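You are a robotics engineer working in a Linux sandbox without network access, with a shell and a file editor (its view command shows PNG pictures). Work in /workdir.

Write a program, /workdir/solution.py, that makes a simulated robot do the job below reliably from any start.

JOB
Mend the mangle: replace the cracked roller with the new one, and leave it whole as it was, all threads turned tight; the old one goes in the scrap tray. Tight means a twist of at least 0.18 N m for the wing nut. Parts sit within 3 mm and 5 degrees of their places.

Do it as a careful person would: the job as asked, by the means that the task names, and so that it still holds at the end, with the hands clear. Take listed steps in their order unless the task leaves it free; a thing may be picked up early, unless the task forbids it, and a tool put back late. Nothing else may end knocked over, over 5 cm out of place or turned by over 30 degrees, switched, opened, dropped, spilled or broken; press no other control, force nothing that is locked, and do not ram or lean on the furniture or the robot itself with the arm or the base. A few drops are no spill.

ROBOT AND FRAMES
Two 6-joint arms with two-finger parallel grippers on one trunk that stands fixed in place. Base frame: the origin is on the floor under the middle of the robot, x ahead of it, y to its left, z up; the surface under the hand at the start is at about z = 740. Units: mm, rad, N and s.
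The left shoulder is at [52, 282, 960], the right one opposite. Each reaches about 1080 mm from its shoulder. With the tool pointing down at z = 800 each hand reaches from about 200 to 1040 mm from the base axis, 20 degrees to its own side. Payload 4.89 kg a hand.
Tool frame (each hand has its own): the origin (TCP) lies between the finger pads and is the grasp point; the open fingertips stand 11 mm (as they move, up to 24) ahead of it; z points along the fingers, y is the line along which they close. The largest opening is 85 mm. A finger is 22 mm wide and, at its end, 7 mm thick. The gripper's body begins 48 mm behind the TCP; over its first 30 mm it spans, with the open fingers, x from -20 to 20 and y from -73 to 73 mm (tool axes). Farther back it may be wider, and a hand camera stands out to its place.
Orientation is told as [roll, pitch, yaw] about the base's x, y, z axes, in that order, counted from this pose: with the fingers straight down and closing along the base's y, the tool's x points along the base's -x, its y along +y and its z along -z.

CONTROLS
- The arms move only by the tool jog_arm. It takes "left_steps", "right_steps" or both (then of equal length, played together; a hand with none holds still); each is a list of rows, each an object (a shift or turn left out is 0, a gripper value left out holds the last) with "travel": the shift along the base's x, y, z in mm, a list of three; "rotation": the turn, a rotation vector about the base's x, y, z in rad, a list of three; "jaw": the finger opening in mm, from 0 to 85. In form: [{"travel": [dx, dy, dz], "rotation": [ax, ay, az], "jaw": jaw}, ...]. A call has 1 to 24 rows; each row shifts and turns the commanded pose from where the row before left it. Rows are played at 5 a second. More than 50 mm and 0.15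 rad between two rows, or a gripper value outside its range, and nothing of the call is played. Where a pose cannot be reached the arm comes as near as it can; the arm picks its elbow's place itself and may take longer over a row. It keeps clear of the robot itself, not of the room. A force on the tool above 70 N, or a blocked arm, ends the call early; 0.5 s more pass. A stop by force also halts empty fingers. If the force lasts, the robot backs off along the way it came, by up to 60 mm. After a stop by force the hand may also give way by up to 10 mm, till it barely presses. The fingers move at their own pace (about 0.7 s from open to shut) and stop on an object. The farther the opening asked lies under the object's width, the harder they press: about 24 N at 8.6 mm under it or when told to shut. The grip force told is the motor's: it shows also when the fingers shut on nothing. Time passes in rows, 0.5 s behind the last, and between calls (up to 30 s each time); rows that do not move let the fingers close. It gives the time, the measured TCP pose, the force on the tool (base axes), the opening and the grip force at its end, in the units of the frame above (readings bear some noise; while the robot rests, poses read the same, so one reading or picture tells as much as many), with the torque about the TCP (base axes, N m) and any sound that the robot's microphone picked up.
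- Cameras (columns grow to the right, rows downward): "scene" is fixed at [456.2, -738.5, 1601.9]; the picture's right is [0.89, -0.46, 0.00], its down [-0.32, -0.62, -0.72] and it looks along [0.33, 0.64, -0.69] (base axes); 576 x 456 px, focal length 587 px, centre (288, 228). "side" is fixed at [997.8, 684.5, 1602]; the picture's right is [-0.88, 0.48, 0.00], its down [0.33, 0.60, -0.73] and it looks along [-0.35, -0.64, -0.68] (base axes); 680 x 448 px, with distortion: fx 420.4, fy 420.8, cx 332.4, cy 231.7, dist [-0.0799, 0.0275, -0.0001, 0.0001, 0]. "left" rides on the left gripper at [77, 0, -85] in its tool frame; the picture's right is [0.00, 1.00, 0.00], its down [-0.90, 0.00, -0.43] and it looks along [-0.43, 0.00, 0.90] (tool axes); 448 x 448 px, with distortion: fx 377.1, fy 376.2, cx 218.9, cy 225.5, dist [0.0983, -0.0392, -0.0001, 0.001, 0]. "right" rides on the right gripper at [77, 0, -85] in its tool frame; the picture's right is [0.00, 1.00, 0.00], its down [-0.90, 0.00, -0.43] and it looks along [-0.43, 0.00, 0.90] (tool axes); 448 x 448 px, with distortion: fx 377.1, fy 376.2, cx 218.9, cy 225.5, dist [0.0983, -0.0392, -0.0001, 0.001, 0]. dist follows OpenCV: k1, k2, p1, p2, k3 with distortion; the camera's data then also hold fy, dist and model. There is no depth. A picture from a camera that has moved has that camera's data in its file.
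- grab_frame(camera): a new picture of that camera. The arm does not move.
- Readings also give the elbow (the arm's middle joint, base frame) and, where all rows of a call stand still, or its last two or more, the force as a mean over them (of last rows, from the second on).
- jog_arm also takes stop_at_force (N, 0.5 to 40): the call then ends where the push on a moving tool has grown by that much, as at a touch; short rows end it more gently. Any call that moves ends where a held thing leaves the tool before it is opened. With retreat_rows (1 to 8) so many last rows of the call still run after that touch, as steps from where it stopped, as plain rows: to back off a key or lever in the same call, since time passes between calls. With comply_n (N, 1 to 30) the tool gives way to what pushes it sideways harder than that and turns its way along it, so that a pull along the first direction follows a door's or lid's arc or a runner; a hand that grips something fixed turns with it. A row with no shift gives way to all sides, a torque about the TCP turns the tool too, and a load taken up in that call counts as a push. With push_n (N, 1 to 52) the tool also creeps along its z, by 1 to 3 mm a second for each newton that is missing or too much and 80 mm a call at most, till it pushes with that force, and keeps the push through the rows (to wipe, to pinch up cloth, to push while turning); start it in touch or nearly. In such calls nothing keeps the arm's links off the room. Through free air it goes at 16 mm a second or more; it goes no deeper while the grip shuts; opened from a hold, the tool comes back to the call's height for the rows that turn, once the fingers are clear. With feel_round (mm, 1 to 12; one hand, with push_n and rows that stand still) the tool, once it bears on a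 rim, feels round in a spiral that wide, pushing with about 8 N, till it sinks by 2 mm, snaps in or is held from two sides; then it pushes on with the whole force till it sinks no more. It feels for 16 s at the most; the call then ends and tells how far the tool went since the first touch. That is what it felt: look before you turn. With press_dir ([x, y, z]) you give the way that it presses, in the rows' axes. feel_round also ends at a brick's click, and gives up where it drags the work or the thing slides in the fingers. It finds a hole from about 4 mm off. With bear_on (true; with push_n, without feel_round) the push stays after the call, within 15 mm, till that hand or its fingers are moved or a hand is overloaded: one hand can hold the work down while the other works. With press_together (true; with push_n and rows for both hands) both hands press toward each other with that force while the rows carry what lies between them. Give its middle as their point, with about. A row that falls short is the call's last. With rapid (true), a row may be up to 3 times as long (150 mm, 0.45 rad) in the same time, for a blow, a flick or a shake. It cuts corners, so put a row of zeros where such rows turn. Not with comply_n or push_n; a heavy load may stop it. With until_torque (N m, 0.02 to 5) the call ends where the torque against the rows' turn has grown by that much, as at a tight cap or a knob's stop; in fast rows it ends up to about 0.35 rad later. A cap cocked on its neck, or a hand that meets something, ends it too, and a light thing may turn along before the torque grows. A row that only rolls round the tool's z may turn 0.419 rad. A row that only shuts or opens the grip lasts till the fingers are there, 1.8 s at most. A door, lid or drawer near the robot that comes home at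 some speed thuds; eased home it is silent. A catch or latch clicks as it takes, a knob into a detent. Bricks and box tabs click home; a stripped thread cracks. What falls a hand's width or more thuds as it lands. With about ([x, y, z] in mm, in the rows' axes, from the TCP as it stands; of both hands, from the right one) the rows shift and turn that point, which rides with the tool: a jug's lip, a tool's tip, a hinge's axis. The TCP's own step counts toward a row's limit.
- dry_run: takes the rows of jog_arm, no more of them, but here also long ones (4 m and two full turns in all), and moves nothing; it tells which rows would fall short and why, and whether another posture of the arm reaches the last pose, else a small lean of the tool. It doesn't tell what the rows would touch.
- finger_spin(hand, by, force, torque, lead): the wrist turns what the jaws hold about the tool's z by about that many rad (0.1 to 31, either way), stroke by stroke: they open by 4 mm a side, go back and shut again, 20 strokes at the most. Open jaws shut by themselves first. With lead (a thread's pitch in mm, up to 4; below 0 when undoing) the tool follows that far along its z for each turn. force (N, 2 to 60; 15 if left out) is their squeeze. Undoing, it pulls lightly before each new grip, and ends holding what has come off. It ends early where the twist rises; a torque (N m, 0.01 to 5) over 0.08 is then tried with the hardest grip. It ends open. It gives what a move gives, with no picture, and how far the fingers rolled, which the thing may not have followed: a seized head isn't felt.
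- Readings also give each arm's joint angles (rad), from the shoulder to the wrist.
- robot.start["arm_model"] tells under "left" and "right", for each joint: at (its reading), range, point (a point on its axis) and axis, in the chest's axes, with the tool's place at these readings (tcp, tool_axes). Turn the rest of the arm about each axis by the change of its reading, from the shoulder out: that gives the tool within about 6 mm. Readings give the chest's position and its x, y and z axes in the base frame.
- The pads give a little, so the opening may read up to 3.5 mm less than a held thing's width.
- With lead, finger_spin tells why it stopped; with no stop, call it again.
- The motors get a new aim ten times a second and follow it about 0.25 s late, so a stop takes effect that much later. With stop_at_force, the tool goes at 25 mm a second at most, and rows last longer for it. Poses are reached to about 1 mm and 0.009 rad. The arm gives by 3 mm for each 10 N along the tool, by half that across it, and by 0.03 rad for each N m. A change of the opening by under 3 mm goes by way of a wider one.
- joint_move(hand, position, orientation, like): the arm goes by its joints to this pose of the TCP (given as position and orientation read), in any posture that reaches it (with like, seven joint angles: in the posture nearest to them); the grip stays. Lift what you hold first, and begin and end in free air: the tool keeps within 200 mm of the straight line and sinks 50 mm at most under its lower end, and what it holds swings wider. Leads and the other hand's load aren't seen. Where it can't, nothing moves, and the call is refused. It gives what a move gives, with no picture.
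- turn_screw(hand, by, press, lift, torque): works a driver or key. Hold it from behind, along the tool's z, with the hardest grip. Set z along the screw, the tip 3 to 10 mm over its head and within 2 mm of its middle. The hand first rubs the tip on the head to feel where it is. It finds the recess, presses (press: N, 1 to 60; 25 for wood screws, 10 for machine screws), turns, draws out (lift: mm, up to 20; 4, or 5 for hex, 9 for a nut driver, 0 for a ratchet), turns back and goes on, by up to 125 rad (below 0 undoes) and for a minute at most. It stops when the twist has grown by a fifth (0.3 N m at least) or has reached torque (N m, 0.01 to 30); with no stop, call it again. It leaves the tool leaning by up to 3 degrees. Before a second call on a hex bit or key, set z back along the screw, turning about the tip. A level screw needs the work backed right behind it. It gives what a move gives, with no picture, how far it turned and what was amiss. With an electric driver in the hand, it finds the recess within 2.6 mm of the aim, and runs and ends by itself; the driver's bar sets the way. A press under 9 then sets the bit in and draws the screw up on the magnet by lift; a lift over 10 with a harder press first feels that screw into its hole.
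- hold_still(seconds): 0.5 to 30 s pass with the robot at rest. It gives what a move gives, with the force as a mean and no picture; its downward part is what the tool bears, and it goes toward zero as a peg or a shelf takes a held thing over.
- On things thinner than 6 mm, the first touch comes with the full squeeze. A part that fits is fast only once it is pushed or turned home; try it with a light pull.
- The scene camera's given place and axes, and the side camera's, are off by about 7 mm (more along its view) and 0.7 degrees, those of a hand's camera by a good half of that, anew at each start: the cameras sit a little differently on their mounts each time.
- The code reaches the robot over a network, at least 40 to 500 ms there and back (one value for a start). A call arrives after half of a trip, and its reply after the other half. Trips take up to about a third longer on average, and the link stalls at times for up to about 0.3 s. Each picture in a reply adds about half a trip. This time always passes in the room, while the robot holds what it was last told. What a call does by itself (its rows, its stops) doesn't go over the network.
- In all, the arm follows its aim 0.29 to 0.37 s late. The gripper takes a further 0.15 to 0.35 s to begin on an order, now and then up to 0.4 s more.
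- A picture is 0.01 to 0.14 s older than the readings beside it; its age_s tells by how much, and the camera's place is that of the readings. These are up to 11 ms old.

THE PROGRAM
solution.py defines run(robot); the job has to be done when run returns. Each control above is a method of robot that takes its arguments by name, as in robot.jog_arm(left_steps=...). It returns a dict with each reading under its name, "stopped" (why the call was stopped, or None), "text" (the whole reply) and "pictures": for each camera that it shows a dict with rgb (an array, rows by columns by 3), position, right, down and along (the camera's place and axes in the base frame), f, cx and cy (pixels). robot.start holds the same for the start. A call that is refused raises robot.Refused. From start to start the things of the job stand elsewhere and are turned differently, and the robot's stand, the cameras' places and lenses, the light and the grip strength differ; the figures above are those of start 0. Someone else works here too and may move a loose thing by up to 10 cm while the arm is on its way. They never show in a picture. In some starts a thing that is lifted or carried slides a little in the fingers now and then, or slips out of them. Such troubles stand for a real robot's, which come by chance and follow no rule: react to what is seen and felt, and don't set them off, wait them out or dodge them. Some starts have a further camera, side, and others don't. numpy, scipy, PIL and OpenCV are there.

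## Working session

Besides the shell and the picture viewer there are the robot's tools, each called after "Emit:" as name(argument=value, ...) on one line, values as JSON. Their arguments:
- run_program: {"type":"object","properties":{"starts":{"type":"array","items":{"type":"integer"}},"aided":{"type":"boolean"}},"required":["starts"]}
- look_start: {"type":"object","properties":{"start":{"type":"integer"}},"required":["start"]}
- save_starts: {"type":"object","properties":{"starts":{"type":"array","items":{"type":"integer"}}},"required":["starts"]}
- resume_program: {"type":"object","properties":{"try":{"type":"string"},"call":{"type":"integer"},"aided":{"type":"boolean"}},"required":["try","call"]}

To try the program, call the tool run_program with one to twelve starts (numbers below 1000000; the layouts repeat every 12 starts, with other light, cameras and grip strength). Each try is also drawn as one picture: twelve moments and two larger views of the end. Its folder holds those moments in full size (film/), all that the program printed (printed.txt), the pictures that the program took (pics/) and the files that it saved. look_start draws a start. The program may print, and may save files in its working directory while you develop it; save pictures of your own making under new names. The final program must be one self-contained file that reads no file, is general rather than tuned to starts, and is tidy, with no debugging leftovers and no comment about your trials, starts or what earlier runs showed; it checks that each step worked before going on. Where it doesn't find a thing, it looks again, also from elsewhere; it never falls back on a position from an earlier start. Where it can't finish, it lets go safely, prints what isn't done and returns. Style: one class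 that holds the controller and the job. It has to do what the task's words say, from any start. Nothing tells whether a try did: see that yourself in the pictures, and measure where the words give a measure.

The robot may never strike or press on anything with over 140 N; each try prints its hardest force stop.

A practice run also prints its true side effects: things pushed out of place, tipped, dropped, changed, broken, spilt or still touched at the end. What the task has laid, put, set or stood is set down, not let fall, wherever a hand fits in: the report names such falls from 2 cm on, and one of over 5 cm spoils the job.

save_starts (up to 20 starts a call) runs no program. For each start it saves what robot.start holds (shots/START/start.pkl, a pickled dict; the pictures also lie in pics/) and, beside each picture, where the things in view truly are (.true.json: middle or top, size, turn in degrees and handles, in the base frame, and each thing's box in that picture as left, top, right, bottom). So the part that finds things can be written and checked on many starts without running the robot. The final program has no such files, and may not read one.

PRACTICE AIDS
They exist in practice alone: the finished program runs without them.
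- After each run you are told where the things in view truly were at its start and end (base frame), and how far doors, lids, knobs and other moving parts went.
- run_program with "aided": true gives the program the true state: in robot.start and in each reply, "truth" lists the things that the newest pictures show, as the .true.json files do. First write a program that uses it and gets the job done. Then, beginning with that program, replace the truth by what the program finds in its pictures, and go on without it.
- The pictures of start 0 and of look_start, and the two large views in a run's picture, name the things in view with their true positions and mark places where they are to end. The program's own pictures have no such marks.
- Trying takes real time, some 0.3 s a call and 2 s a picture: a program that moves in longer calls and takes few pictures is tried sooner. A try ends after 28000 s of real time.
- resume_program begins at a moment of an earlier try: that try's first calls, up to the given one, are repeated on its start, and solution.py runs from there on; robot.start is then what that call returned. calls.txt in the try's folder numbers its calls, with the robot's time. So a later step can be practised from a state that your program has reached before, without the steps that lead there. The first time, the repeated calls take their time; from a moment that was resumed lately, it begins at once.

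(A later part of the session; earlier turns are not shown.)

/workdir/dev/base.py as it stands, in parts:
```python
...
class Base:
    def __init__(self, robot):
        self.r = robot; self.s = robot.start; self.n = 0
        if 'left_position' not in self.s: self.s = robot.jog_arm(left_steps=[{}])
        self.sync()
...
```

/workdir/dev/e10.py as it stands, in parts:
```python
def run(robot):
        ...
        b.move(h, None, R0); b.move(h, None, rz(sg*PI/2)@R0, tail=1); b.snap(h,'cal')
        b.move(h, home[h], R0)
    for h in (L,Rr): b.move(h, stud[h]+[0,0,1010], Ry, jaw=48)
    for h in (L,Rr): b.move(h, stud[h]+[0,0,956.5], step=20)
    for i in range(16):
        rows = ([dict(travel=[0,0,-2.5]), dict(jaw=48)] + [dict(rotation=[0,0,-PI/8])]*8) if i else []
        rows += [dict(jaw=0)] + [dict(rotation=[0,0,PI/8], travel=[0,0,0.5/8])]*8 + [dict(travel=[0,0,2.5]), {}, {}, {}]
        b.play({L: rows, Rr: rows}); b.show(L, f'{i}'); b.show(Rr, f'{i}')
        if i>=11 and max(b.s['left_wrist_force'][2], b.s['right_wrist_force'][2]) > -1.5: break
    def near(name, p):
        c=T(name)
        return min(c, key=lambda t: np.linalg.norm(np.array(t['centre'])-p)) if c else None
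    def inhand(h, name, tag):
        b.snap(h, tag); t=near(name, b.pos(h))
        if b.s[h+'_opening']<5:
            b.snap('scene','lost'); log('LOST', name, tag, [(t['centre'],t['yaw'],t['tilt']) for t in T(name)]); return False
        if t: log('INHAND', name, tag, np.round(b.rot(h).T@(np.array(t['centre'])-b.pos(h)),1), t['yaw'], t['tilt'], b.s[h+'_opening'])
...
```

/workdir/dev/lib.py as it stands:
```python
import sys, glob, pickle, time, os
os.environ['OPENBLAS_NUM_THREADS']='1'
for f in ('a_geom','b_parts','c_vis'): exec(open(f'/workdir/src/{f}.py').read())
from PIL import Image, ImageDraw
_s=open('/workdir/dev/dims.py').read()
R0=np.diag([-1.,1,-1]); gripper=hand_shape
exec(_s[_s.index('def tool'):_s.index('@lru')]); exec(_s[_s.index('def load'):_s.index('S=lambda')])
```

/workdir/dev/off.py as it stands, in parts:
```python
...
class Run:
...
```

Emit:
run_program(starts=[0,1,7], aided=true)

```text
start 0: the program ran to its end; ended at 1086 s after 593 calls; force stops 0; side effects: none; picture: runs/016_start0/film.png
truly, at the start (base frame, mm): new roller middle [727.0, 363.0, 765.0], turned 6.0 degrees; bearing block middle [744.0, 112.0, 870.0], turned -90.0 degrees; bearing block middle [744.0, -112.0, 870.0], turned -90.0 degrees; leaf spring middle [744.0, 0.0, 902.0], turned -90.0 degrees; top bar middle [744.0, 0.0, 923.0], turned -90.0 degrees; wing nut middle [726.0, 112.0, 942.0], turned -90.0 degrees; wing nut middle [762.0, -112.0, 942.0], turned -90.0 degrees; cracked roller middle [744.0, 0.0, 843.0], turned -90.0 degrees; scrap top [874.0, -310.0, 744.0], turned -90.0 degrees
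truly, at the end (base frame, mm): new roller middle [745.0, 0.0, 842.0], turned -90.0 degrees; bearing block middle [744.0, 111.0, 869.0], turned 90.0 degrees; bearing block middle [744.0, -113.0, 869.0], turned -90.0 degrees; leaf spring middle [743.0, -1.0, 901.0], turned -90.0 degrees; top bar middle [471.0, 2.0, 748.0], turned -90.0 degrees; wing nut middle [499.0, 421.0, 751.0], turned -87.0 degrees; wing nut middle [551.0, -381.0, 751.0], turned -112.0 degrees; cracked roller middle [877.0, -309.0, 765.0], turned -90.0 degrees; scrap top [874.0, -310.0, 744.0], turned -90.0 degrees
truly, parts that move: mangle crank turns from 0 (shut) to 360 (open) degrees: 0 at the start, 0 to 0 on the way, 0 at the end
Setback: the wing nut slipped.
Setback: the bearing block slipped.
Setback: the bearing block is no longer where it was.
Setback: there is no way to take hold of the top bar.
Setback: there is no way to take hold of the top bar.
Setback: there is no way to take hold of the top bar.
Setback: there is no way to take hold of the top bar.
Setback: there is no way to take hold of the top bar.
Setback: there is no way to take hold of the top bar.
Setback: there is no way to take hold of the top bar.
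Setback: there is no way to take hold of the top bar.
Setback: there is no way to take hold of the top bar.
Setback: there is no way to take hold of the top bar.
Setback: there is no way to take hold of the top bar.
Setback: there is no way to take hold of the top bar.
Setback: there is no way to take hold of the top bar.
Setback: there is no way to take hold of the top bar.
Stopped: the top bar would not go where it should. Not done: fit the top bar; fit the wing nut; fit the wing nut.

start 1: the program ran to its end; ended at 1698 s after 844 calls; force stops 0; side effects: none; picture: runs/016_start1/film.png
truly, at the start (base frame, mm): new roller middle [749.0, 163.0, 761.0], turned -20.0 degrees; bearing block middle [794.0, 62.0, 870.0], turned -90.0 degrees; bearing block middle [794.0, -162.0, 870.0], turned -90.0 degrees; leaf spring middle [794.0, -50.0, 902.0], turned -90.0 degrees; top bar middle [794.0, -50.0, 923.0], turned -90.0 degrees; wing nut middle [776.0, 62.0, 942.0], turned -90.0 degrees; wing nut middle [812.0, -162.0, 942.0], turned -90.0 degrees; cracked roller middle [794.0, -50.0, 843.0], turned -90.0 degrees; scrap top [924.0, -360.0, 744.0], turned -90.0 degrees
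truly, at the end (base frame, mm): new roller middle [794.0, -49.0, 842.0], turned -90.0 degrees; bearing block middle [795.0, 62.0, 869.0], turned -90.0 degrees; bearing block middle [795.0, -162.0, 869.0], turned -90.0 degrees; leaf spring middle [793.0, -51.0, 901.0], turned -90.0 degrees; top bar middle [794.0, -50.0, 923.0], turned -90.0 degrees; wing nut middle [776.0, 62.0, 942.0], turned -44.0 degrees; wing nut middle [812.0, -162.0, 942.0], turned -133.0 degrees; cracked roller middle [926.0, -360.0, 765.0], turned -90.0 degrees; scrap top [924.0, -360.0, 744.0], turned -90.0 degrees
truly, parts that move: mangle crank turns from 0 (shut) to 360 (open) degrees: 0 at the start, 0 to 0 on the way, 0 at the end
Setback: the wing nut slipped.
Setback: the wing nut slipped.
Setback: the bearing block is no longer where it was.
The mangle is mended.

start 7: the program ran to its end; ended at 1302 s after 702 calls; force stops 1, the hardest at 70 N; side effects: none; picture: runs/016_start7/film.png
truly, at the start (base frame, mm): new roller middle [754.0, 267.0, 761.0], turned 60.0 degrees; bearing block middle [594.0, 262.0, 870.0], turned -90.0 degrees; bearing block middle [594.0, 38.0, 870.0], turned -90.0 degrees; leaf spring middle [594.0, 150.0, 902.0], turned -90.0 degrees; top bar middle [594.0, 150.0, 923.0], turned -90.0 degrees; wing nut middle [576.0, 262.0, 942.0], turned -90.0 degrees; wing nut middle [612.0, 38.0, 942.0], turned -90.0 degrees; cracked roller middle [594.0, 150.0, 843.0], turned -90.0 degrees; scrap top [724.0, -160.0, 744.0], turned -90.0 degrees; mangle crank middle [594.0, 141.0, 798.0], turned to 0.0 degrees (shut 0.0, open 360.0)
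truly, at the end (base frame, mm): new roller middle [594.0, 150.0, 843.0], turned 90.0 degrees; bearing block middle [594.0, 263.0, 869.0], turned -90.0 degrees; bearing block middle [594.0, 38.0, 869.0], turned -90.0 degrees; leaf spring middle [440.0, 149.0, 753.0], turned -90.0 degrees; top bar middle [331.0, 150.0, 748.0], turned -90.0 degrees; wing nut middle [421.0, 460.0, 751.0], turned -91.0 degrees; wing nut middle [420.0, -228.0, 751.0], turned -92.0 degrees; cracked roller middle [729.0, -161.0, 765.0], turned -90.0 degrees
truly, parts that move: mangle crank turns from 0 (shut) to 360 (open) degrees: 0 at the start, 0 to 0 on the way, 0 at the end
Setback: the left arm was held up.
Setback: the leaf spring slipped.
Stopped: the leaf spring would not go where it should. Not done: fit the leaf spring; fit the top bar; fit the wing nut; fit the wing nut.
```

```bash
cd /workdir; grep -v "rank\|force on the tool changed\|grasp \|lift " runs/016_start1/log.txt | sed 's/ c[0-9]* / /; s/cpu[0-9]* //' | cut -c1-150 | sed -n '20,170p'
```

```text
      stop 226 left stopped in row 5 (left hand): the held thing left the tool; the commanded pose is now the  [] [727.8, 62.3, 984.2] op 0.0 F [1.4, 
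  SETBACK 506s p22 put_aside wing nut the wing nut slipped
    517s p24 locate wing nut [776.0, 61.9, 947.2] yaw-171.5 tilt0.0 err [-0.0, -0.1, -0.8] true yaw-172.0 tilt0 sup 0.00
    517s p24 plan wing nut ('left', 16, '[776.0, 61.9, 961.6] yaw98.5 tilt180.0', '->', '[620.0, 340.0, 765.5] yaw90.0 tilt180.0')
    524s p25 confirm wing nut [776.1, 61.8, 947.3] yaw-171.9 tilt0.6 err [0.1, -0.2, -0.7] true yaw-172.0 tilt0 sup 0.84
    529s p26 confirm wing nut [776.1, 61.8, 947.4] yaw-171.9 tilt0.7 err [0.1, -0.2, -0.6] true yaw-172.0 tilt0 sup 0.84
    550s p26 unscrew wing nut [775.7, 61.9, 955.2] yaw-116.6 tilt0.3 
    565s p26 set_down wing nut [619.6, 340.4, 749.9] yaw179.7 tilt0.3 
    568s p27 locate wing nut [619.2, 340.1, 749.9] yaw179.5 tilt0.7 err [0.2, 0.1, -1.1] true yaw0.0 tilt0 sup 0.74
== 568s p27 see_to top bar take_off
    575s p28 locate top bar [793.9, -50.2, 923.0] yaw90.2 tilt1.6 err [-0.1, -0.2, 0.0] true yaw-90.0 tilt0 sup 0.70
    575s p28 plan top bar ('right', 54, '[793.5, -50.2, 936.5] yaw-179.8 tilt178.4', '->', '[520.0, -50.0, 761.6] yaw180.0 tilt180.0')
    580s p29 confirm top bar [793.8, -50.2, 923.5] yaw90.0 tilt1.5 err [-0.2, -0.2, 0.5] true yaw-90.0 tilt0 sup 0.88
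    585s p30 confirm top bar [794.0, -50.1, 923.7] yaw90.0 tilt2.9 err [-0.0, -0.1, 0.7] true yaw-90.0 tilt0 sup 0.93
    603s p30 set_down top bar [520.8, -49.8, 748.6] yaw90.0 tilt0.1 
    606s p31 locate top bar [521.4, -49.6, 748.5] yaw90.0 tilt0.4 err [0.4, 0.4, 0.5] true yaw-90.0 tilt0 sup 0.96
== 606s p31 see_to leaf spring take_off
    610s p32 locate leaf spring [793.8, -50.6, 902.1] yaw90.4 tilt1.5 err [-0.2, -0.6, 0.1] true yaw-90.0 tilt0 sup 0.73
    610s p32 plan leaf spring ('right', 22, '[793.3, -50.8, 923.1] yaw-179.6 tilt178.5', '->', '[630.0, -50.0, 774.1] yaw180.0 tilt180.0')
    615s p33 confirm leaf spring [794.1, -50.0, 902.4] yaw90.2 tilt0.7 err [0.1, -0.0, 0.4] true yaw-90.0 tilt0 sup 0.68
    621s p34 confirm leaf spring [794.1, -50.2, 902.7] yaw90.0 tilt0.2 err [0.1, -0.2, 0.7] true yaw-90.0 tilt0 sup 0.82
    637s p34 set_down leaf spring [630.4, -50.3, 753.5] yaw90.2 tilt0.3 
    641s p35 locate leaf spring [630.6, -51.5, 753.9] yaw90.4 tilt1.2 err [0.6, -0.5, 0.9] true yaw-90.0 tilt0 sup 0.75
== 641s p35 see_to bearing block take_off
    645s p36 locate bearing block [795.2, -161.5, 869.9] yaw89.0 tilt0.4 err [1.2, 0.5, -0.1] true yaw-90.0 tilt2 sup 0.76
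    645s p36 plan bearing block ('right', 29, '[795.1, -161.4, 896.9] yaw89.0 tilt179.6', '->', '[660.0, -290.0, 785.9] yaw90.0 tilt180.0')
    651s p37 confirm bearing block [794.4, -162.3, 871.1] yaw89.7 tilt0.4 err [0.4, -0.3, 1.1] true yaw-90.0 tilt2 sup 0.82
    656s p38 confirm bearing block [794.5, -162.2, 870.9] yaw89.7 tilt0.8 err [0.5, -0.2, 0.9] true yaw-90.0 tilt2 sup 0.84
    676s p38 set_down bearing block [660.0, -290.1, 759.9] yaw89.9 tilt0.5 
    678s p39 locate bearing block [660.0, -289.9, 759.8] yaw90.1 tilt1.2 err [1.0, 0.1, 0.8] true yaw-90.0 tilt0 sup 0.89
== 678s p39 see_to bearing block take_off
    686s p40 locate bearing block [794.2, 61.7, 869.9] yaw91.5 tilt0.4 err [0.2, -0.3, -0.1] true yaw-90.0 tilt2 sup 0.74
    686s p40 plan bearing block ('left', 29, '[794.0, 61.8, 896.9] yaw91.5 tilt179.6', '->', '[520.0, 240.0, 785.9] yaw90.0 tilt180.0')
    693s p41 confirm bearing block [794.0, 61.9, 869.9] yaw90.2 tilt0.1 err [-0.0, -0.1, -0.1] true yaw-90.0 tilt2 sup 0.85
    698s p42 confirm bearing block [794.0, 61.8, 869.6] yaw90.2 tilt0.5 err [0.0, -0.2, -0.4] true yaw-90.0 tilt2 sup 0.92
    719s p42 set_down bearing block [519.5, 240.4, 759.8] yaw90.2 tilt0.3 
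    722s p43 locate bearing block [518.4, 239.6, 759.4] yaw89.2 tilt0.9 err [0.4, -0.4, 0.4] true yaw-90.0 tilt0 sup 0.81
== 722s p43 see_to cracked roller scrap
    738s p45 locate cracked roller [793.5, -50.3, 842.6] yaw90.3 tilt0.6 err [0.5, -0.3, -0.4] true yaw-90.0 tilt5 sup 0.16
    743s p46 locate scrap tray [922.7, -360.6, 741.1] yaw90.0 tilt2.0 err [-1.3, -0.6, -10.9] true yaw-90.0 tilt0 sup 0.75
    743s p46 plan cracked roller ('right', 42, '[793.5, -50.4, 852.6] yaw-179.7 tilt179.4', '->', '[921.5, -360.8, 776.1] yaw180.0 tilt178.0')
    750s p47 confirm cracked roller [793.4, -50.3, 843.6] yaw89.9 tilt0.4 err [0.4, -0.3, 0.6] true yaw-90.0 tilt5 sup 0.84
    758s p48 confirm cracked roller [793.4, -50.3, 843.8] yaw89.9 tilt4.0 err [0.4, -0.3, 0.8] true yaw-90.0 tilt5 sup 0.86
    783s p48 set_down cracked roller [923.0, -360.4, 765.6] yaw90.0 tilt1.8 
    789s p49 locate scrap tray [921.8, -360.8, 742.1] yaw89.9 tilt2.4 err [-2.2, -0.8, -9.9] true yaw-90.0 tilt0 sup 0.73
    792s p50 locate cracked roller [925.1, -360.2, 766.2] yaw90.1 tilt0.3 err [-0.9, -0.2, 1.2] true yaw-90.0 tilt4 sup 0.93
== 792s p50 see_to new roller put_in
    801s p51 locate new roller [748.3, 163.1, 760.3] yaw160.4 tilt1.1 err [-0.7, 0.1, -0.7] true yaw-20.0 tilt0 sup 0.74
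      dry left hand would fall short: row 2 (row 2: joint 3 at its end (1 is at the shoulder); short by 15.0 mm and 0.07 rad; another posture of the a
      dry left hand would fall short: row 2 (row 2: joint 3 at its end (1 is at the shoulder); short by 14.0 mm and 0.105 rad; another posture of the 
    801s p51 plan new roller ('left', 42, '[748.1, 163.2, 770.3] yaw70.4 tilt178.9', '->', '[791.4, -50.1, 852.5] yaw-0.0 tilt165.0')
    808s p52 confirm new roller [748.4, 163.1, 760.9] yaw160.4 tilt3.0 err [-0.6, 0.1, -0.1] true yaw-20.0 tilt0 sup 0.79
    813s p53 confirm new roller [748.4, 163.1, 760.9] yaw160.4 tilt3.1 err [-0.6, 0.1, -0.1] true yaw-20.0 tilt0 sup 0.87
    829s p55 measure_load new roller [794.1, -52.2, 976.1] yaw90.3 tilt15.0 err [0.1, -1.2, 0.1] true yaw-90.0 tilt13 sup 0.71
    842s p55 lower_into_seat new roller [793.8, -50.2, 842.2] yaw90.2 tilt15.2 
    868s p58 locate new roller [793.8, -48.6, 842.6] yaw90.3 tilt0.2 err [-0.2, 0.4, 0.6] true yaw-90.0 tilt15 sup 0.11
== 868s p58 see_to bearing block put_in
    876s p59 locate bearing block [518.3, 240.0, 759.1] yaw89.1 tilt1.2 err [0.3, 0.0, 0.1] true yaw-90.0 tilt0 sup 0.82
    876s p59 plan bearing block ('left', 29, '[518.7, 240.4, 786.1] yaw89.1 tilt178.8', '->', '[794.0, 61.9, 896.9] yaw90.0 tilt180.0')
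    880s p60 confirm bearing block [518.4, 240.3, 758.3] yaw89.7 tilt1.1 err [0.4, 0.3, -0.7] true yaw-90.0 tilt0 sup 0.91
    888s p61 confirm bearing block [518.4, 240.3, 758.6] yaw89.9 tilt1.4 err [0.4, 0.3, -0.4] true yaw-90.0 tilt0 sup 0.92
    904s p63 measure_load bearing block [793.7, 61.6, 972.9] yaw89.7 tilt0.8 err [0.7, 0.6, -1.1] true yaw-90.0 tilt1 sup 0.81
    913s p63 lower_into_seat bearing block [794.5, 61.7, 867.7] yaw90.1 tilt0.0 
    924s p64 locate bearing block [794.9, 60.7, 867.9] yaw91.5 tilt0.9 err [-0.1, -1.3, -1.1] true yaw-90.0 tilt0 sup 0.80
== 924s p64 see_to bearing block put_in
    933s p65 locate bearing block [659.4, -290.1, 759.6] yaw90.2 tilt1.5 err [0.4, -0.1, 0.6] true yaw-90.0 tilt0 sup 0.88
    933s p65 plan bearing block ('right', 29, '[660.1, -290.0, 786.6] yaw90.2 tilt178.5', '->', '[793.9, -162.1, 896.9] yaw90.0 tilt180.0')
    938s p66 confirm bearing block [659.9, -289.9, 759.5] yaw89.9 tilt1.7 err [0.9, 0.1, 0.5] true yaw-90.0 tilt0 sup 0.93
  SETBACK 946s p67 confirm bearing block the bearing block is no longer where it was
    959s p69 locate bearing block [679.3, -206.0, 761.1] yaw88.5 tilt0.3 err [0.3, -1.0, 2.1] true yaw-91.0 tilt0 sup 0.27
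    959s p69 plan bearing block ('right', 29, '[679.3, -205.9, 788.1] yaw88.5 tilt179.7', '->', '[793.9, -162.1, 896.9] yaw90.0 tilt180.0')
    965s p70 confirm bearing block [679.5, -205.6, 760.5] yaw88.5 tilt0.2 err [0.5, -0.6, 1.5] true yaw-91.0 tilt0 sup 0.92
    974s p71 confirm bearing block [679.6, -205.6, 760.6] yaw88.6 tilt0.2 err [0.6, -0.6, 1.6] true yaw-91.0 tilt0 sup 0.90
    986s p73 measure_load bearing block [794.5, -163.1, 970.8] yaw89.9 tilt2.2 err [1.5, -0.1, -0.2] true yaw-90.0 tilt0 sup 0.22
    1000s p73 lower_into_seat bearing block [795.2, -162.3, 869.4] yaw89.8 tilt0.4 
    1013s p74 locate bearing block [794.5, -162.1, 869.5] yaw90.0 tilt1.5 err [0.5, -0.1, 0.5] true yaw-90.0 tilt2 sup 0.77
== 1013s p74 see_to leaf spring put_in
    1016s p75 locate leaf spring [630.3, -51.9, 754.2] yaw90.4 tilt1.5 err [0.3, -0.9, 1.2] true yaw-90.0 tilt0 sup 0.75
    1016s p75 plan leaf spring ('right', 22, '[629.8, -52.1, 775.2] yaw-179.6 tilt178.5', '->', '[793.9, -50.1, 922.9] yaw180.0 tilt180.0')
    1021s p76 confirm leaf spring [630.4, -51.7, 754.9] yaw90.3 tilt0.4 err [0.4, -0.7, 1.9] true yaw-90.0 tilt0 sup 0.79
    1030s p77 confirm leaf spring [630.4, -51.5, 755.0] yaw90.2 tilt0.1 err [0.4, -0.5, 2.0] true yaw-90.0 tilt0 sup 0.84
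    1043s p79 measure_load leaf spring [794.6, -48.2, 965.3] yaw89.8 tilt0.7 err [0.6, 0.8, -0.7] true yaw-90.0 tilt0 sup 0.77
    1053s p79 lower_into_seat leaf spring [793.4, -50.7, 900.3] yaw89.8 tilt0.3 
    1064s p80 locate leaf spring [794.0, -52.1, 900.8] yaw89.9 tilt1.8 err [1.0, -1.1, -0.2] true yaw-90.0 tilt0 sup 0.64
== 1064s p80 see_to top bar put_in
    1068s p81 locate top bar [521.3, -49.5, 748.5] yaw90.0 tilt0.3 err [0.3, 0.5, 0.5] true yaw-90.0 tilt0 sup 0.96
    1068s p81 plan top bar ('right', 54, '[521.3, -49.5, 762.0] yaw-180.0 tilt179.7', '->', '[793.9, -50.1, 936.7] yaw180.0 tilt180.0')
    1072s p82 confirm top bar [521.2, -49.6, 748.7] yaw90.0 tilt0.2 err [0.2, 0.4, 0.7] true yaw-90.0 tilt0 sup 0.96
    1078s p83 confirm top bar [521.2, -49.6, 748.7] yaw90.1 tilt0.3 err [0.2, 0.4, 0.7] true yaw-90.0 tilt0 sup 0.96
    1094s p85 measure_load top bar [794.2, -50.2, 962.4] yaw90.4 tilt0.2 err [0.2, -0.2, -0.6] true yaw-90.0 tilt0 sup 0.79
    1103s p85 lower_into_seat top bar [794.3, -49.7, 923.3] yaw89.9 tilt0.2 
    1114s p86 locate top bar [794.7, -50.1, 923.2] yaw90.1 tilt1.7 err [0.7, -0.1, 0.2] true yaw-90.0 tilt0 sup 0.69
== 1114s p86 see_to wing nut put_in
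    1121s p87 locate wing nut [618.7, 340.0, 749.8] yaw179.2 tilt1.1 err [-0.3, 0.0, -1.2] true yaw0.0 tilt0 sup 0.73
    1121s p87 plan wing nut None
    1121s p87 plan wing nut ('left', 37, '[619.2, 340.2, 774.8] yaw-0.8 tilt178.9', '->', '[620.0, 340.0, 776.1] yaw-0.0 tilt180.0')
    1128s p88 confirm wing nut [619.2, 340.0, 749.8] yaw179.2 tilt1.4 err [0.2, 0.0, -1.2] true yaw0.0 tilt0 sup 0.78
    1136s p89 confirm wing nut [619.3, 340.1, 750.1] yaw179.2 tilt0.7 err [0.3, 0.1, -0.9] true yaw0.0 tilt0 sup 0.77
    1150s p89 set_down wing nut [620.2, 340.0, 750.1] yaw180.0 tilt0.3 
    1154s p90 locate wing nut [620.8, 339.9, 750.1] yaw-179.8 tilt0.6 err [-0.2, -0.1, -0.9] true yaw0.0 tilt0 sup 0.73
    1154s p90 plan wing nut ('left', 16, '[620.8, 340.0, 764.5] yaw90.2 tilt179.4', '->', '[776.0, 61.9, 962.6] yaw90.0 tilt180.0')
    1158s p91 confirm wing nut [621.3, 339.9, 749.2] yaw-179.9 tilt2.3 err [0.3, -0.1, -1.8] true yaw0.0 tilt0 sup 0.78
    1166s p92 confirm wing nut [620.9, 340.0, 750.2] yaw-179.9 tilt1.8 err [-0.1, -0.0, -0.8] true yaw0.0 tilt0 sup 0.77
    1184s p94 measure_load wing nut [776.5, 61.7, 965.8] yaw-179.9 tilt2.0 err [-0.5, 0.7, -0.2] true yaw0.0 tilt2 sup 0.84
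    1192s p94 lower_into_seat wing nut [775.8, 62.3, 947.9] yaw179.6 tilt0.4 
      stop 654 left stopped in row 16 (left hand): the torque grew by the amount asked; the commanded pose is  [] [775.9, 61.9, 958.0] op 14.5 F [0.7,
      twist -0.027
      twist 0.053
      twist 0.09
      twist 0.08
      twist 0.11
      twist 0.13
      twist 0.133
      twist 0.167
      twist 0.207
      twist 0.257
      twist 0.34
    1416s p94 screw_down wing nut [775.9, 61.9, 944.0] yaw110.3 tilt0.2 
    1426s p96 locate wing nut [776.0, 61.9, 941.4] yaw136.4 tilt0.0 err [-0.0, -0.1, -0.6] true yaw-44.0 tilt0 sup 0.00
== 1426s p96 see_to wing nut put_in
    1434s p97 locate wing nut [620.5, -420.5, 752.6] yaw86.6 tilt1.4 err [-0.5, -0.5, 1.6] true yaw-93.0 tilt0 sup 0.80
    1434s p97 plan wing nut ('right', 16, '[620.9, -420.6, 767.0] yaw176.6 tilt178.6', '->', '[811.9, -162.1, 962.6] yaw180.0 tilt180.0')
    1440s p98 confirm wing nut [620.6, -420.4, 752.8] yaw86.4 tilt0.7 err [-0.4, -0.4, 1.8] true yaw-93.0 tilt0 sup 0.74
    1448s p99 confirm wing nut [620.7, -420.4, 752.7] yaw86.5 tilt1.2 err [-0.3, -0.4, 1.7] true yaw-93.0 tilt0 sup 0.81
    1463s p101 measure_load wing nut [810.8, -161.8, 966.0] yaw90.0 tilt0.7 err [-0.2, 0.2, 1.0] true yaw-90.0 tilt2 sup 0.89
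    1470s p101 lower_into_seat wing nut [812.5, -161.9, 949.6] yaw90.0 tilt0.1 
      stop 792 right stopped in row 9 (right hand): the torque grew by the amount asked; the commanded pose is  [] [811.8, -161.8, 959.2] op 14.4 F [0
      twist -0.04
      twist 0.07
      twist 0.09
      twist 0.077
      twist 0.117
      twist 0.13
      twist 0.167
      twist 0.19
      twist 0.227
      twist 0.223
      twist 0.31
    1682s p101 screw_down wing nut [811.8, -161.9, 945.2] yaw21.7 tilt0.4 
    1693s p103 locate wing nut [811.9, -162.1, 942.8] yaw46.6 tilt0.0 err [-0.1, -0.1, 0.8] true yaw-133.0 tilt0 sup 0.18
END 1697.9 844 103 102.144588936
```

View /workdir/runs/016_start1/film.png

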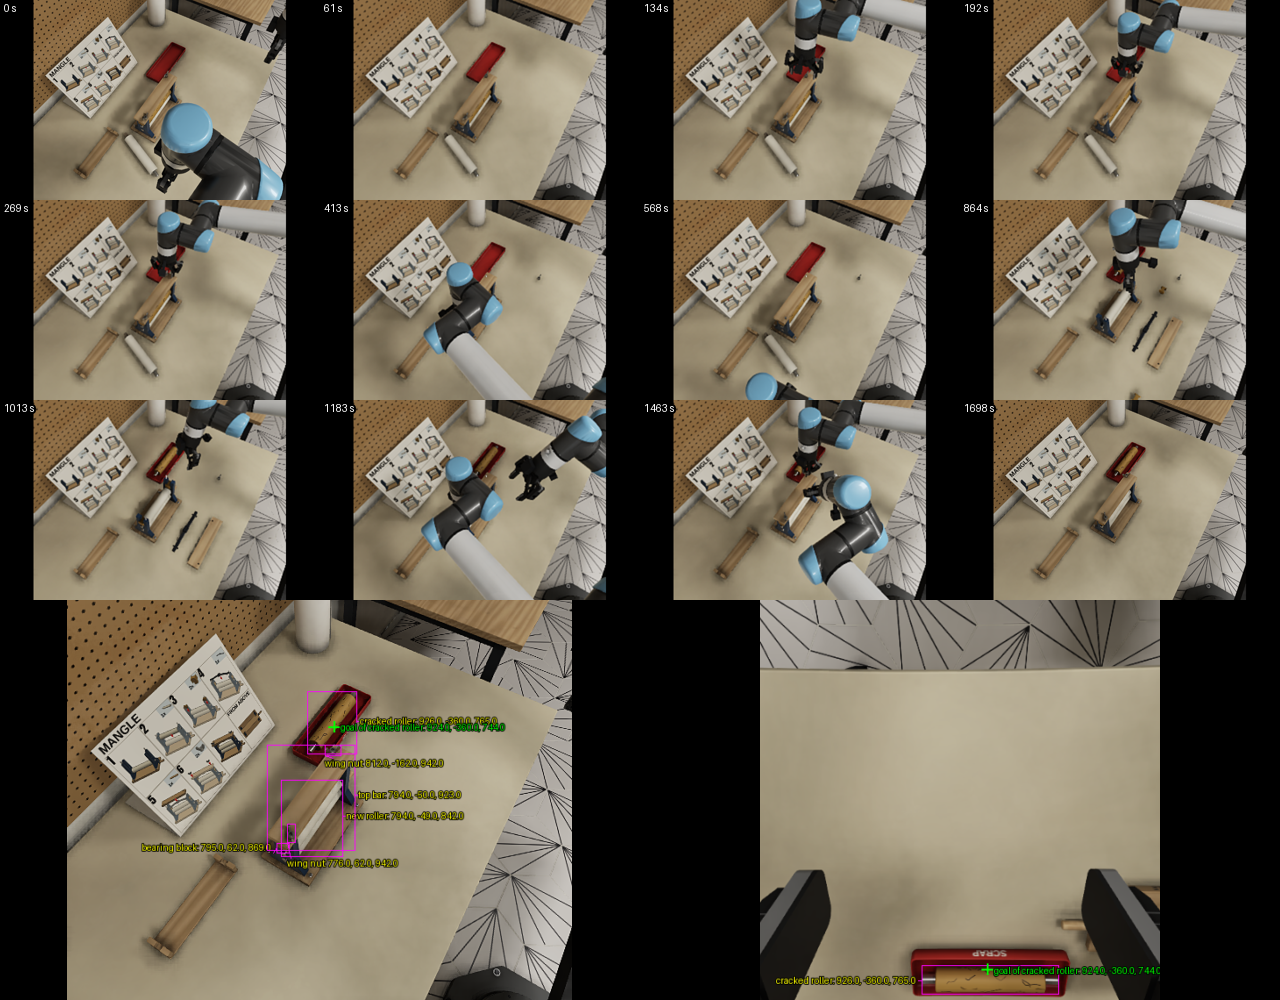

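```bash
cd /workdir; cat > dev/lg <<'E'
#!/bin/bash
# dev/lg RUN PATTERN BEFORE AFTER [max]
grep -v "force on the tool changed" /workdir/runs/$1/log.txt | sed 's/cpu[0-9]* //; s/; the commanded pose[^[]*/ /; s/^ *//; s/(1 is at the shoulder)//' | grep -m${5:-1} -B$3 -A$4 "$2" | cut -c1-${W:-170}
E
chmod +x dev/lg; dev/lg 016_start0 "top bar put_in" 0 8; echo; dev/lg 016_start7 "held up" 6 6; echo; dev/lg 016_start7 "leaf spring put_in" 0 9; echo; dev/lg 016_start1 "SETBACK" 3 5
```

```text
== 969s c533 p86 see_to top bar put_in
rank p87 1 [(0.96, [471, 2, 747], 1)]
977s c537 p87 locate top bar [471.3, 2.3, 746.8] yaw90.0 tilt0.7 err [0.3, 0.3, -1.2] true yaw-90.0 tilt0 sup 0.96
981s c538 p87 plan top bar None
981s c538 p87 plan top bar None
981s c538 p87 plan top bar None
981s c538 p87 plan top bar None
rank p88 1 [(0.97, [472, 2, 747], 0)]
985s c541 p88 locate top bar [471.5, 2.3, 746.7] yaw89.9 tilt0.5 err [0.5, 0.3, -1.3] true yaw-90.0 tilt0 sup 0.97

629s c308 p40 locate scrap tray [723.4, -160.5, 740.5] yaw90.0 tilt3.6 err [-0.6, -0.5, -11.5] true yaw-90.0 tilt0 sup 0.75
634s c311 p40 plan cracked roller ('left', 42, '[594.5, 150.6, 852.0] yaw-0.1 tilt179.5', '->', '[721.2, -160.6, 775.5] yaw0.0 tilt176.4')
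638s c313 p41 confirm cracked roller [594.4, 150.2, 842.4] yaw90.0 tilt5.1 err [-0.6, 0.2, -0.6] true yaw-90.0 tilt5 sup 0.84
644s c317 p42 confirm cracked roller [594.6, 150.2, 842.4] yaw89.9 tilt4.4 err [-0.4, 0.2, -0.6] true yaw-90.0 tilt5 sup 0.90
647s c318 p42 grasp cracked roller [594.6, 150.2, 842.4] yaw89.9 tilt4.4 
652s c319 p42 lift cracked roller [594.3, 150.4, 947.8] yaw89.7 tilt5.3 
SETBACK 659s c321 p42 set_down cracked roller the left arm was held up
659s c322 p42 plan cracked roller ('left', 41, '[716.6, -151.0, 992.0] yaw-0.2 tilt176.4', '->', '[550.0, -250.0, 785.7] yaw0.0 tilt180.0')
671s c326 p42 put_aside cracked roller [549.8, -250.2, 760.9] yaw90.0 tilt0.1 
rank p43 1 [(0.79, [548, -251, 761], 1)]
679s c330 p43 locate cracked roller [548.0, -250.9, 761.2] yaw90.4 tilt0.9 err [-0.0, 0.1, 0.2] true yaw-90.0 tilt5 sup 0.79
rank p44 1 [(0.77, [723, -161, 741], 4)]
684s c334 p44 locate scrap tray [723.3, -160.7, 740.9] yaw89.9 tilt3.9 err [-0.7, -0.7, -11.1] true yaw-90.0 tilt0 sup 0.77

== 905s c450 p69 see_to leaf spring put_in
rank p70 1 [(0.8, [441, 150, 753], 1)]
909s c453 p70 locate leaf spring [440.6, 150.5, 753.4] yaw90.0 tilt1.1 err [-0.4, 0.5, 0.4] true yaw-90.0 tilt0 sup 0.80
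909s c455 p70 plan leaf spring ('left', 22, '[440.3, 150.7, 774.4] yaw-0.0 tilt178.9', '->', '[594.0, 150.1, 922.7] yaw0.0 tilt180.0')
913s c457 p71 confirm leaf spring [440.8, 150.1, 752.8] yaw90.0 tilt0.5 err [-0.2, 0.1, -0.2] true yaw-90.0 tilt0 sup 0.79
921s c462 p72 confirm leaf spring [440.9, 150.2, 752.7] yaw90.0 tilt0.4 err [-0.1, 0.2, -0.3] true yaw-90.0 tilt0 sup 0.81
924s c463 p72 grasp leaf spring [440.9, 150.2, 752.7] yaw90.0 tilt0.4 
925s c464 p72 lift leaf spring [440.5, 150.4, 760.9] yaw90.0 tilt0.3 
stop 465 left stopped in row 9 (left hand): the held thing left the tool [] [440.9, 151.4, 946.1] op 0.0 F [-0.3, -0.4, -0.2]
SETBACK 931s c466 p72 lower_into_seat leaf spring the leaf spring slipped

368s c167 p22 confirm wing nut [775.9, 61.9, 941.6] yaw89.9 tilt0.5 err [-0.1, -0.1, -0.4] true yaw-90.0 tilt0 sup 0.83
371s c168 p22 grasp wing nut [775.9, 61.9, 941.6] yaw89.9 tilt0.5 
497s c222 p22 unscrew wing nut [775.9, 61.9, 954.6] yaw-116.4 tilt0.3 
SETBACK 501s c224 p22 lift wing nut the wing nut slipped
501s c225 p22 plan wing nut ('left', 4, '[776.0, 62.2, 974.9] yaw153.6 tilt179.8', '->', '[590.0, 60.0, 780.5] yaw150.0 tilt180.0')
stop 226 left stopped in row 5 (left hand): the held thing left the tool [] [727.8, 62.3, 984.2] op 0.0 F [1.4, -0.5, -0.9]
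SETBACK 506s c227 p22 put_aside wing nut the wing nut slipped
rank p23 1 [(0.73, [774, 63, 949], 4), (0.63, [776, 61, 947], 10), (0.61, [776, 62, 948], 5)]
rank p24 2 [(0.76, [776, 62, 947], 2), (0.49, [776, 62, 948], 2), (0.39, [776, 62, 947], 5)]
```

```bash
cd /workdir; dev/lg 016_start7 "leaf spring slipped" 0 22; grep -n "stop " runs/016_start7/log.txt | grep -v "changed by" | cut -c1-220; python - <<'E'
exec(open('/workdir/dev/off.py').read())
R=Run('016_start7')
for n in (320,321):
    r=R.rec[n]; k=list(r[1])[0]; print(n,len(r[1][k]),np.sum([x.get('travel',[0,0,0]) for x in r[1][k]],0), r[2]['text'][:500].replace('\n',' | '))
R=Run('016_start1')
for n in range(220,226):
    r=R.rec[n]; print(n,r[0],r[2].get('stopped'),r[2].get('left_position'),r[2].get('left_opening'),r[2].get('left_wrist_force'))
E
```

```text
SETBACK 931s c466 p72 lower_into_seat leaf spring the leaf spring slipped
rank p73 1 [(0.76, [480, 149, 752], 93), (0.41, [469, 68, 752], 102), (0.38, [482, 150, 755], 5)]
rank p74 2 [(0.77, [481, 149, 751], 95), (0.75, [481, 149, 751], 94), (0.43, [477, 150, 759], 93)]
941s c472 p74 locate leaf spring [480.6, 148.7, 751.1] yaw86.0 tilt95.4 err [-0.4, 0.7, -1.9] true yaw-94.0 tilt98 sup 0.25
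941s c472 p74 plan leaf spring None
941s c472 p74 plan leaf spring None
941s c472 p74 plan leaf spring None
941s c474 p74 plan leaf spring ('left', 16, '[487.2, 148.4, 768.6] yaw-4.1 tilt174.6', '->', '[447.2, 150.0, 769.1] yaw0.0 tilt173.0')
946s c476 p75 confirm leaf spring [480.4, 148.2, 751.8] yaw86.1 tilt97.5 err [-0.6, 0.2, -1.2] true yaw-94.0 tilt98 sup 0.82
954s c481 p76 confirm leaf spring [480.4, 148.2, 751.9] yaw86.1 tilt97.8 err [-0.6, 0.2, -1.1] true yaw-94.0 tilt98 sup 0.82
956s c482 p76 grasp leaf spring [480.4, 148.2, 751.9] yaw86.1 tilt97.8 
958s c483 p76 lift leaf spring [480.1, 148.1, 760.0] yaw86.0 tilt97.2 
966s c487 p76 set_down leaf spring [440.4, 150.3, 752.1] yaw90.2 tilt97.2 
rank p77 1 [(0.74, [440, 151, 752], 96)]
969s c490 p77 locate leaf spring [440.2, 151.0, 752.1] yaw90.2 tilt96.0 err [0.2, 1.0, -0.9] true yaw-90.0 tilt98 sup 0.74
969s c490 p77 plan leaf spring None
969s c490 p77 plan leaf spring None
969s c490 p77 plan leaf spring None
969s c492 p77 plan leaf spring ('left', 16, '[447.1, 151.2, 769.5] yaw0.2 tilt174.0', '->', '[447.2, 150.0, 769.1] yaw0.0 tilt173.0')
974s c494 p78 confirm leaf spring [440.1, 150.8, 752.5] yaw90.3 tilt97.9 err [0.1, 0.8, -0.5] true yaw-90.0 tilt98 sup 0.80
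982s c499 p79 confirm leaf spring [440.1, 150.8, 752.6] yaw90.4 tilt98.1 err [0.1, 0.8, -0.4] true yaw-90.0 tilt98 sup 0.83
986s c501 p79 grasp leaf spring [440.1, 150.8, 752.6] yaw90.4 tilt98.1 
987s c502 p79 lift leaf spring [440.3, 150.8, 760.2] yaw90.3 tilt98.0 
41:      stop 208 left stopped in row 7 (left hand): the force on the tool passed its limit at 70 N (the readings [] [420.7, 459.5, 764.2] op 16.3 F [-0.7, -1.6, 0.6]
177:      stop 465 left stopped in row 9 (left hand): the held thing left the tool; the commanded pose is now the  [] [440.9, 151.4, 946.1] op 0.0 F [-0.3, -0.4, -0.2]
320 24 [ 127.83 -311.02 -104.35] clock: 657.0 | left_position: [716.5, -151.9, 1048.2] | left_orientation: [0.061, 0.0, -1.574] | left_wrist_force: [0.0, -0.4, -4.6] | left_moment: [-0.03, 0.02, -0.01] | left_opening: 41.4 | left_grip_force: 36.5 | left_joint angles: [0.571, 1.114, 0.0, 0.101, 1.267, 1.604, -1.004] | left_elbow: [378.5, 208.9, 1150.6] | left hand out of reach, approached as far as the arm can: row 17 (row 17: joint 3 at its end (1 is at the shoulder); short by 10.0 mm and 0.0 rad) | right_position: [422.1, -419.2, 1119.7] | right_or
321 3 [  0.   0. -56.] clock: 658.7 | left_position: [716.6, -151.0, 992.0] | left_orientation: [0.063, 0.0, -1.574] | left_wrist_force: [-0.3, 0.2, -4.1] | left_moment: [0.04, 0.0, 0.01] | left_opening: 41.4 | left_grip_force: 36.6 | left_joint angles: [0.571, 1.002, 0.0, 0.468, 1.524, 1.604, -1.004] | left_elbow: [356.1, 221.9, 1190.8] | right_position: [422.1, -419.0, 1119.7] | right_orientation: [0.003, 0.004, -0.002] | right_wrist_force: [-0.9, -0.3, 0.5] | right_moment: [-0.01, 0.02, -0.03] | right_opening: 85.2 | right_grip_force: 0.1 | rig
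220 jog_arm None [775.8, 62.2, 961.8] 16.1 [-1.1, 1.5, -0.4]
221 jog_arm None [775.8, 62.0, 962.4] 16.1 [0.2, 0.1, -3.4]
222 jog_arm None [776.0, 61.9, 969.0] 14.5 [-0.8, -0.4, -7.8]
223 jog_arm stopped in row 2 (left hand): the force on the tool changed by as much as was asked; the commanded pose now lies on the row's line, as far along as the tool got [776.0, 62.2, 974.9] 3.8 [-1.2, 0.5, -2.5]
224 hold_still None [776.0, 62.2, 974.9] 3.8 [0.0, 0.1, 1.0]
225 dry_run None None None None
```

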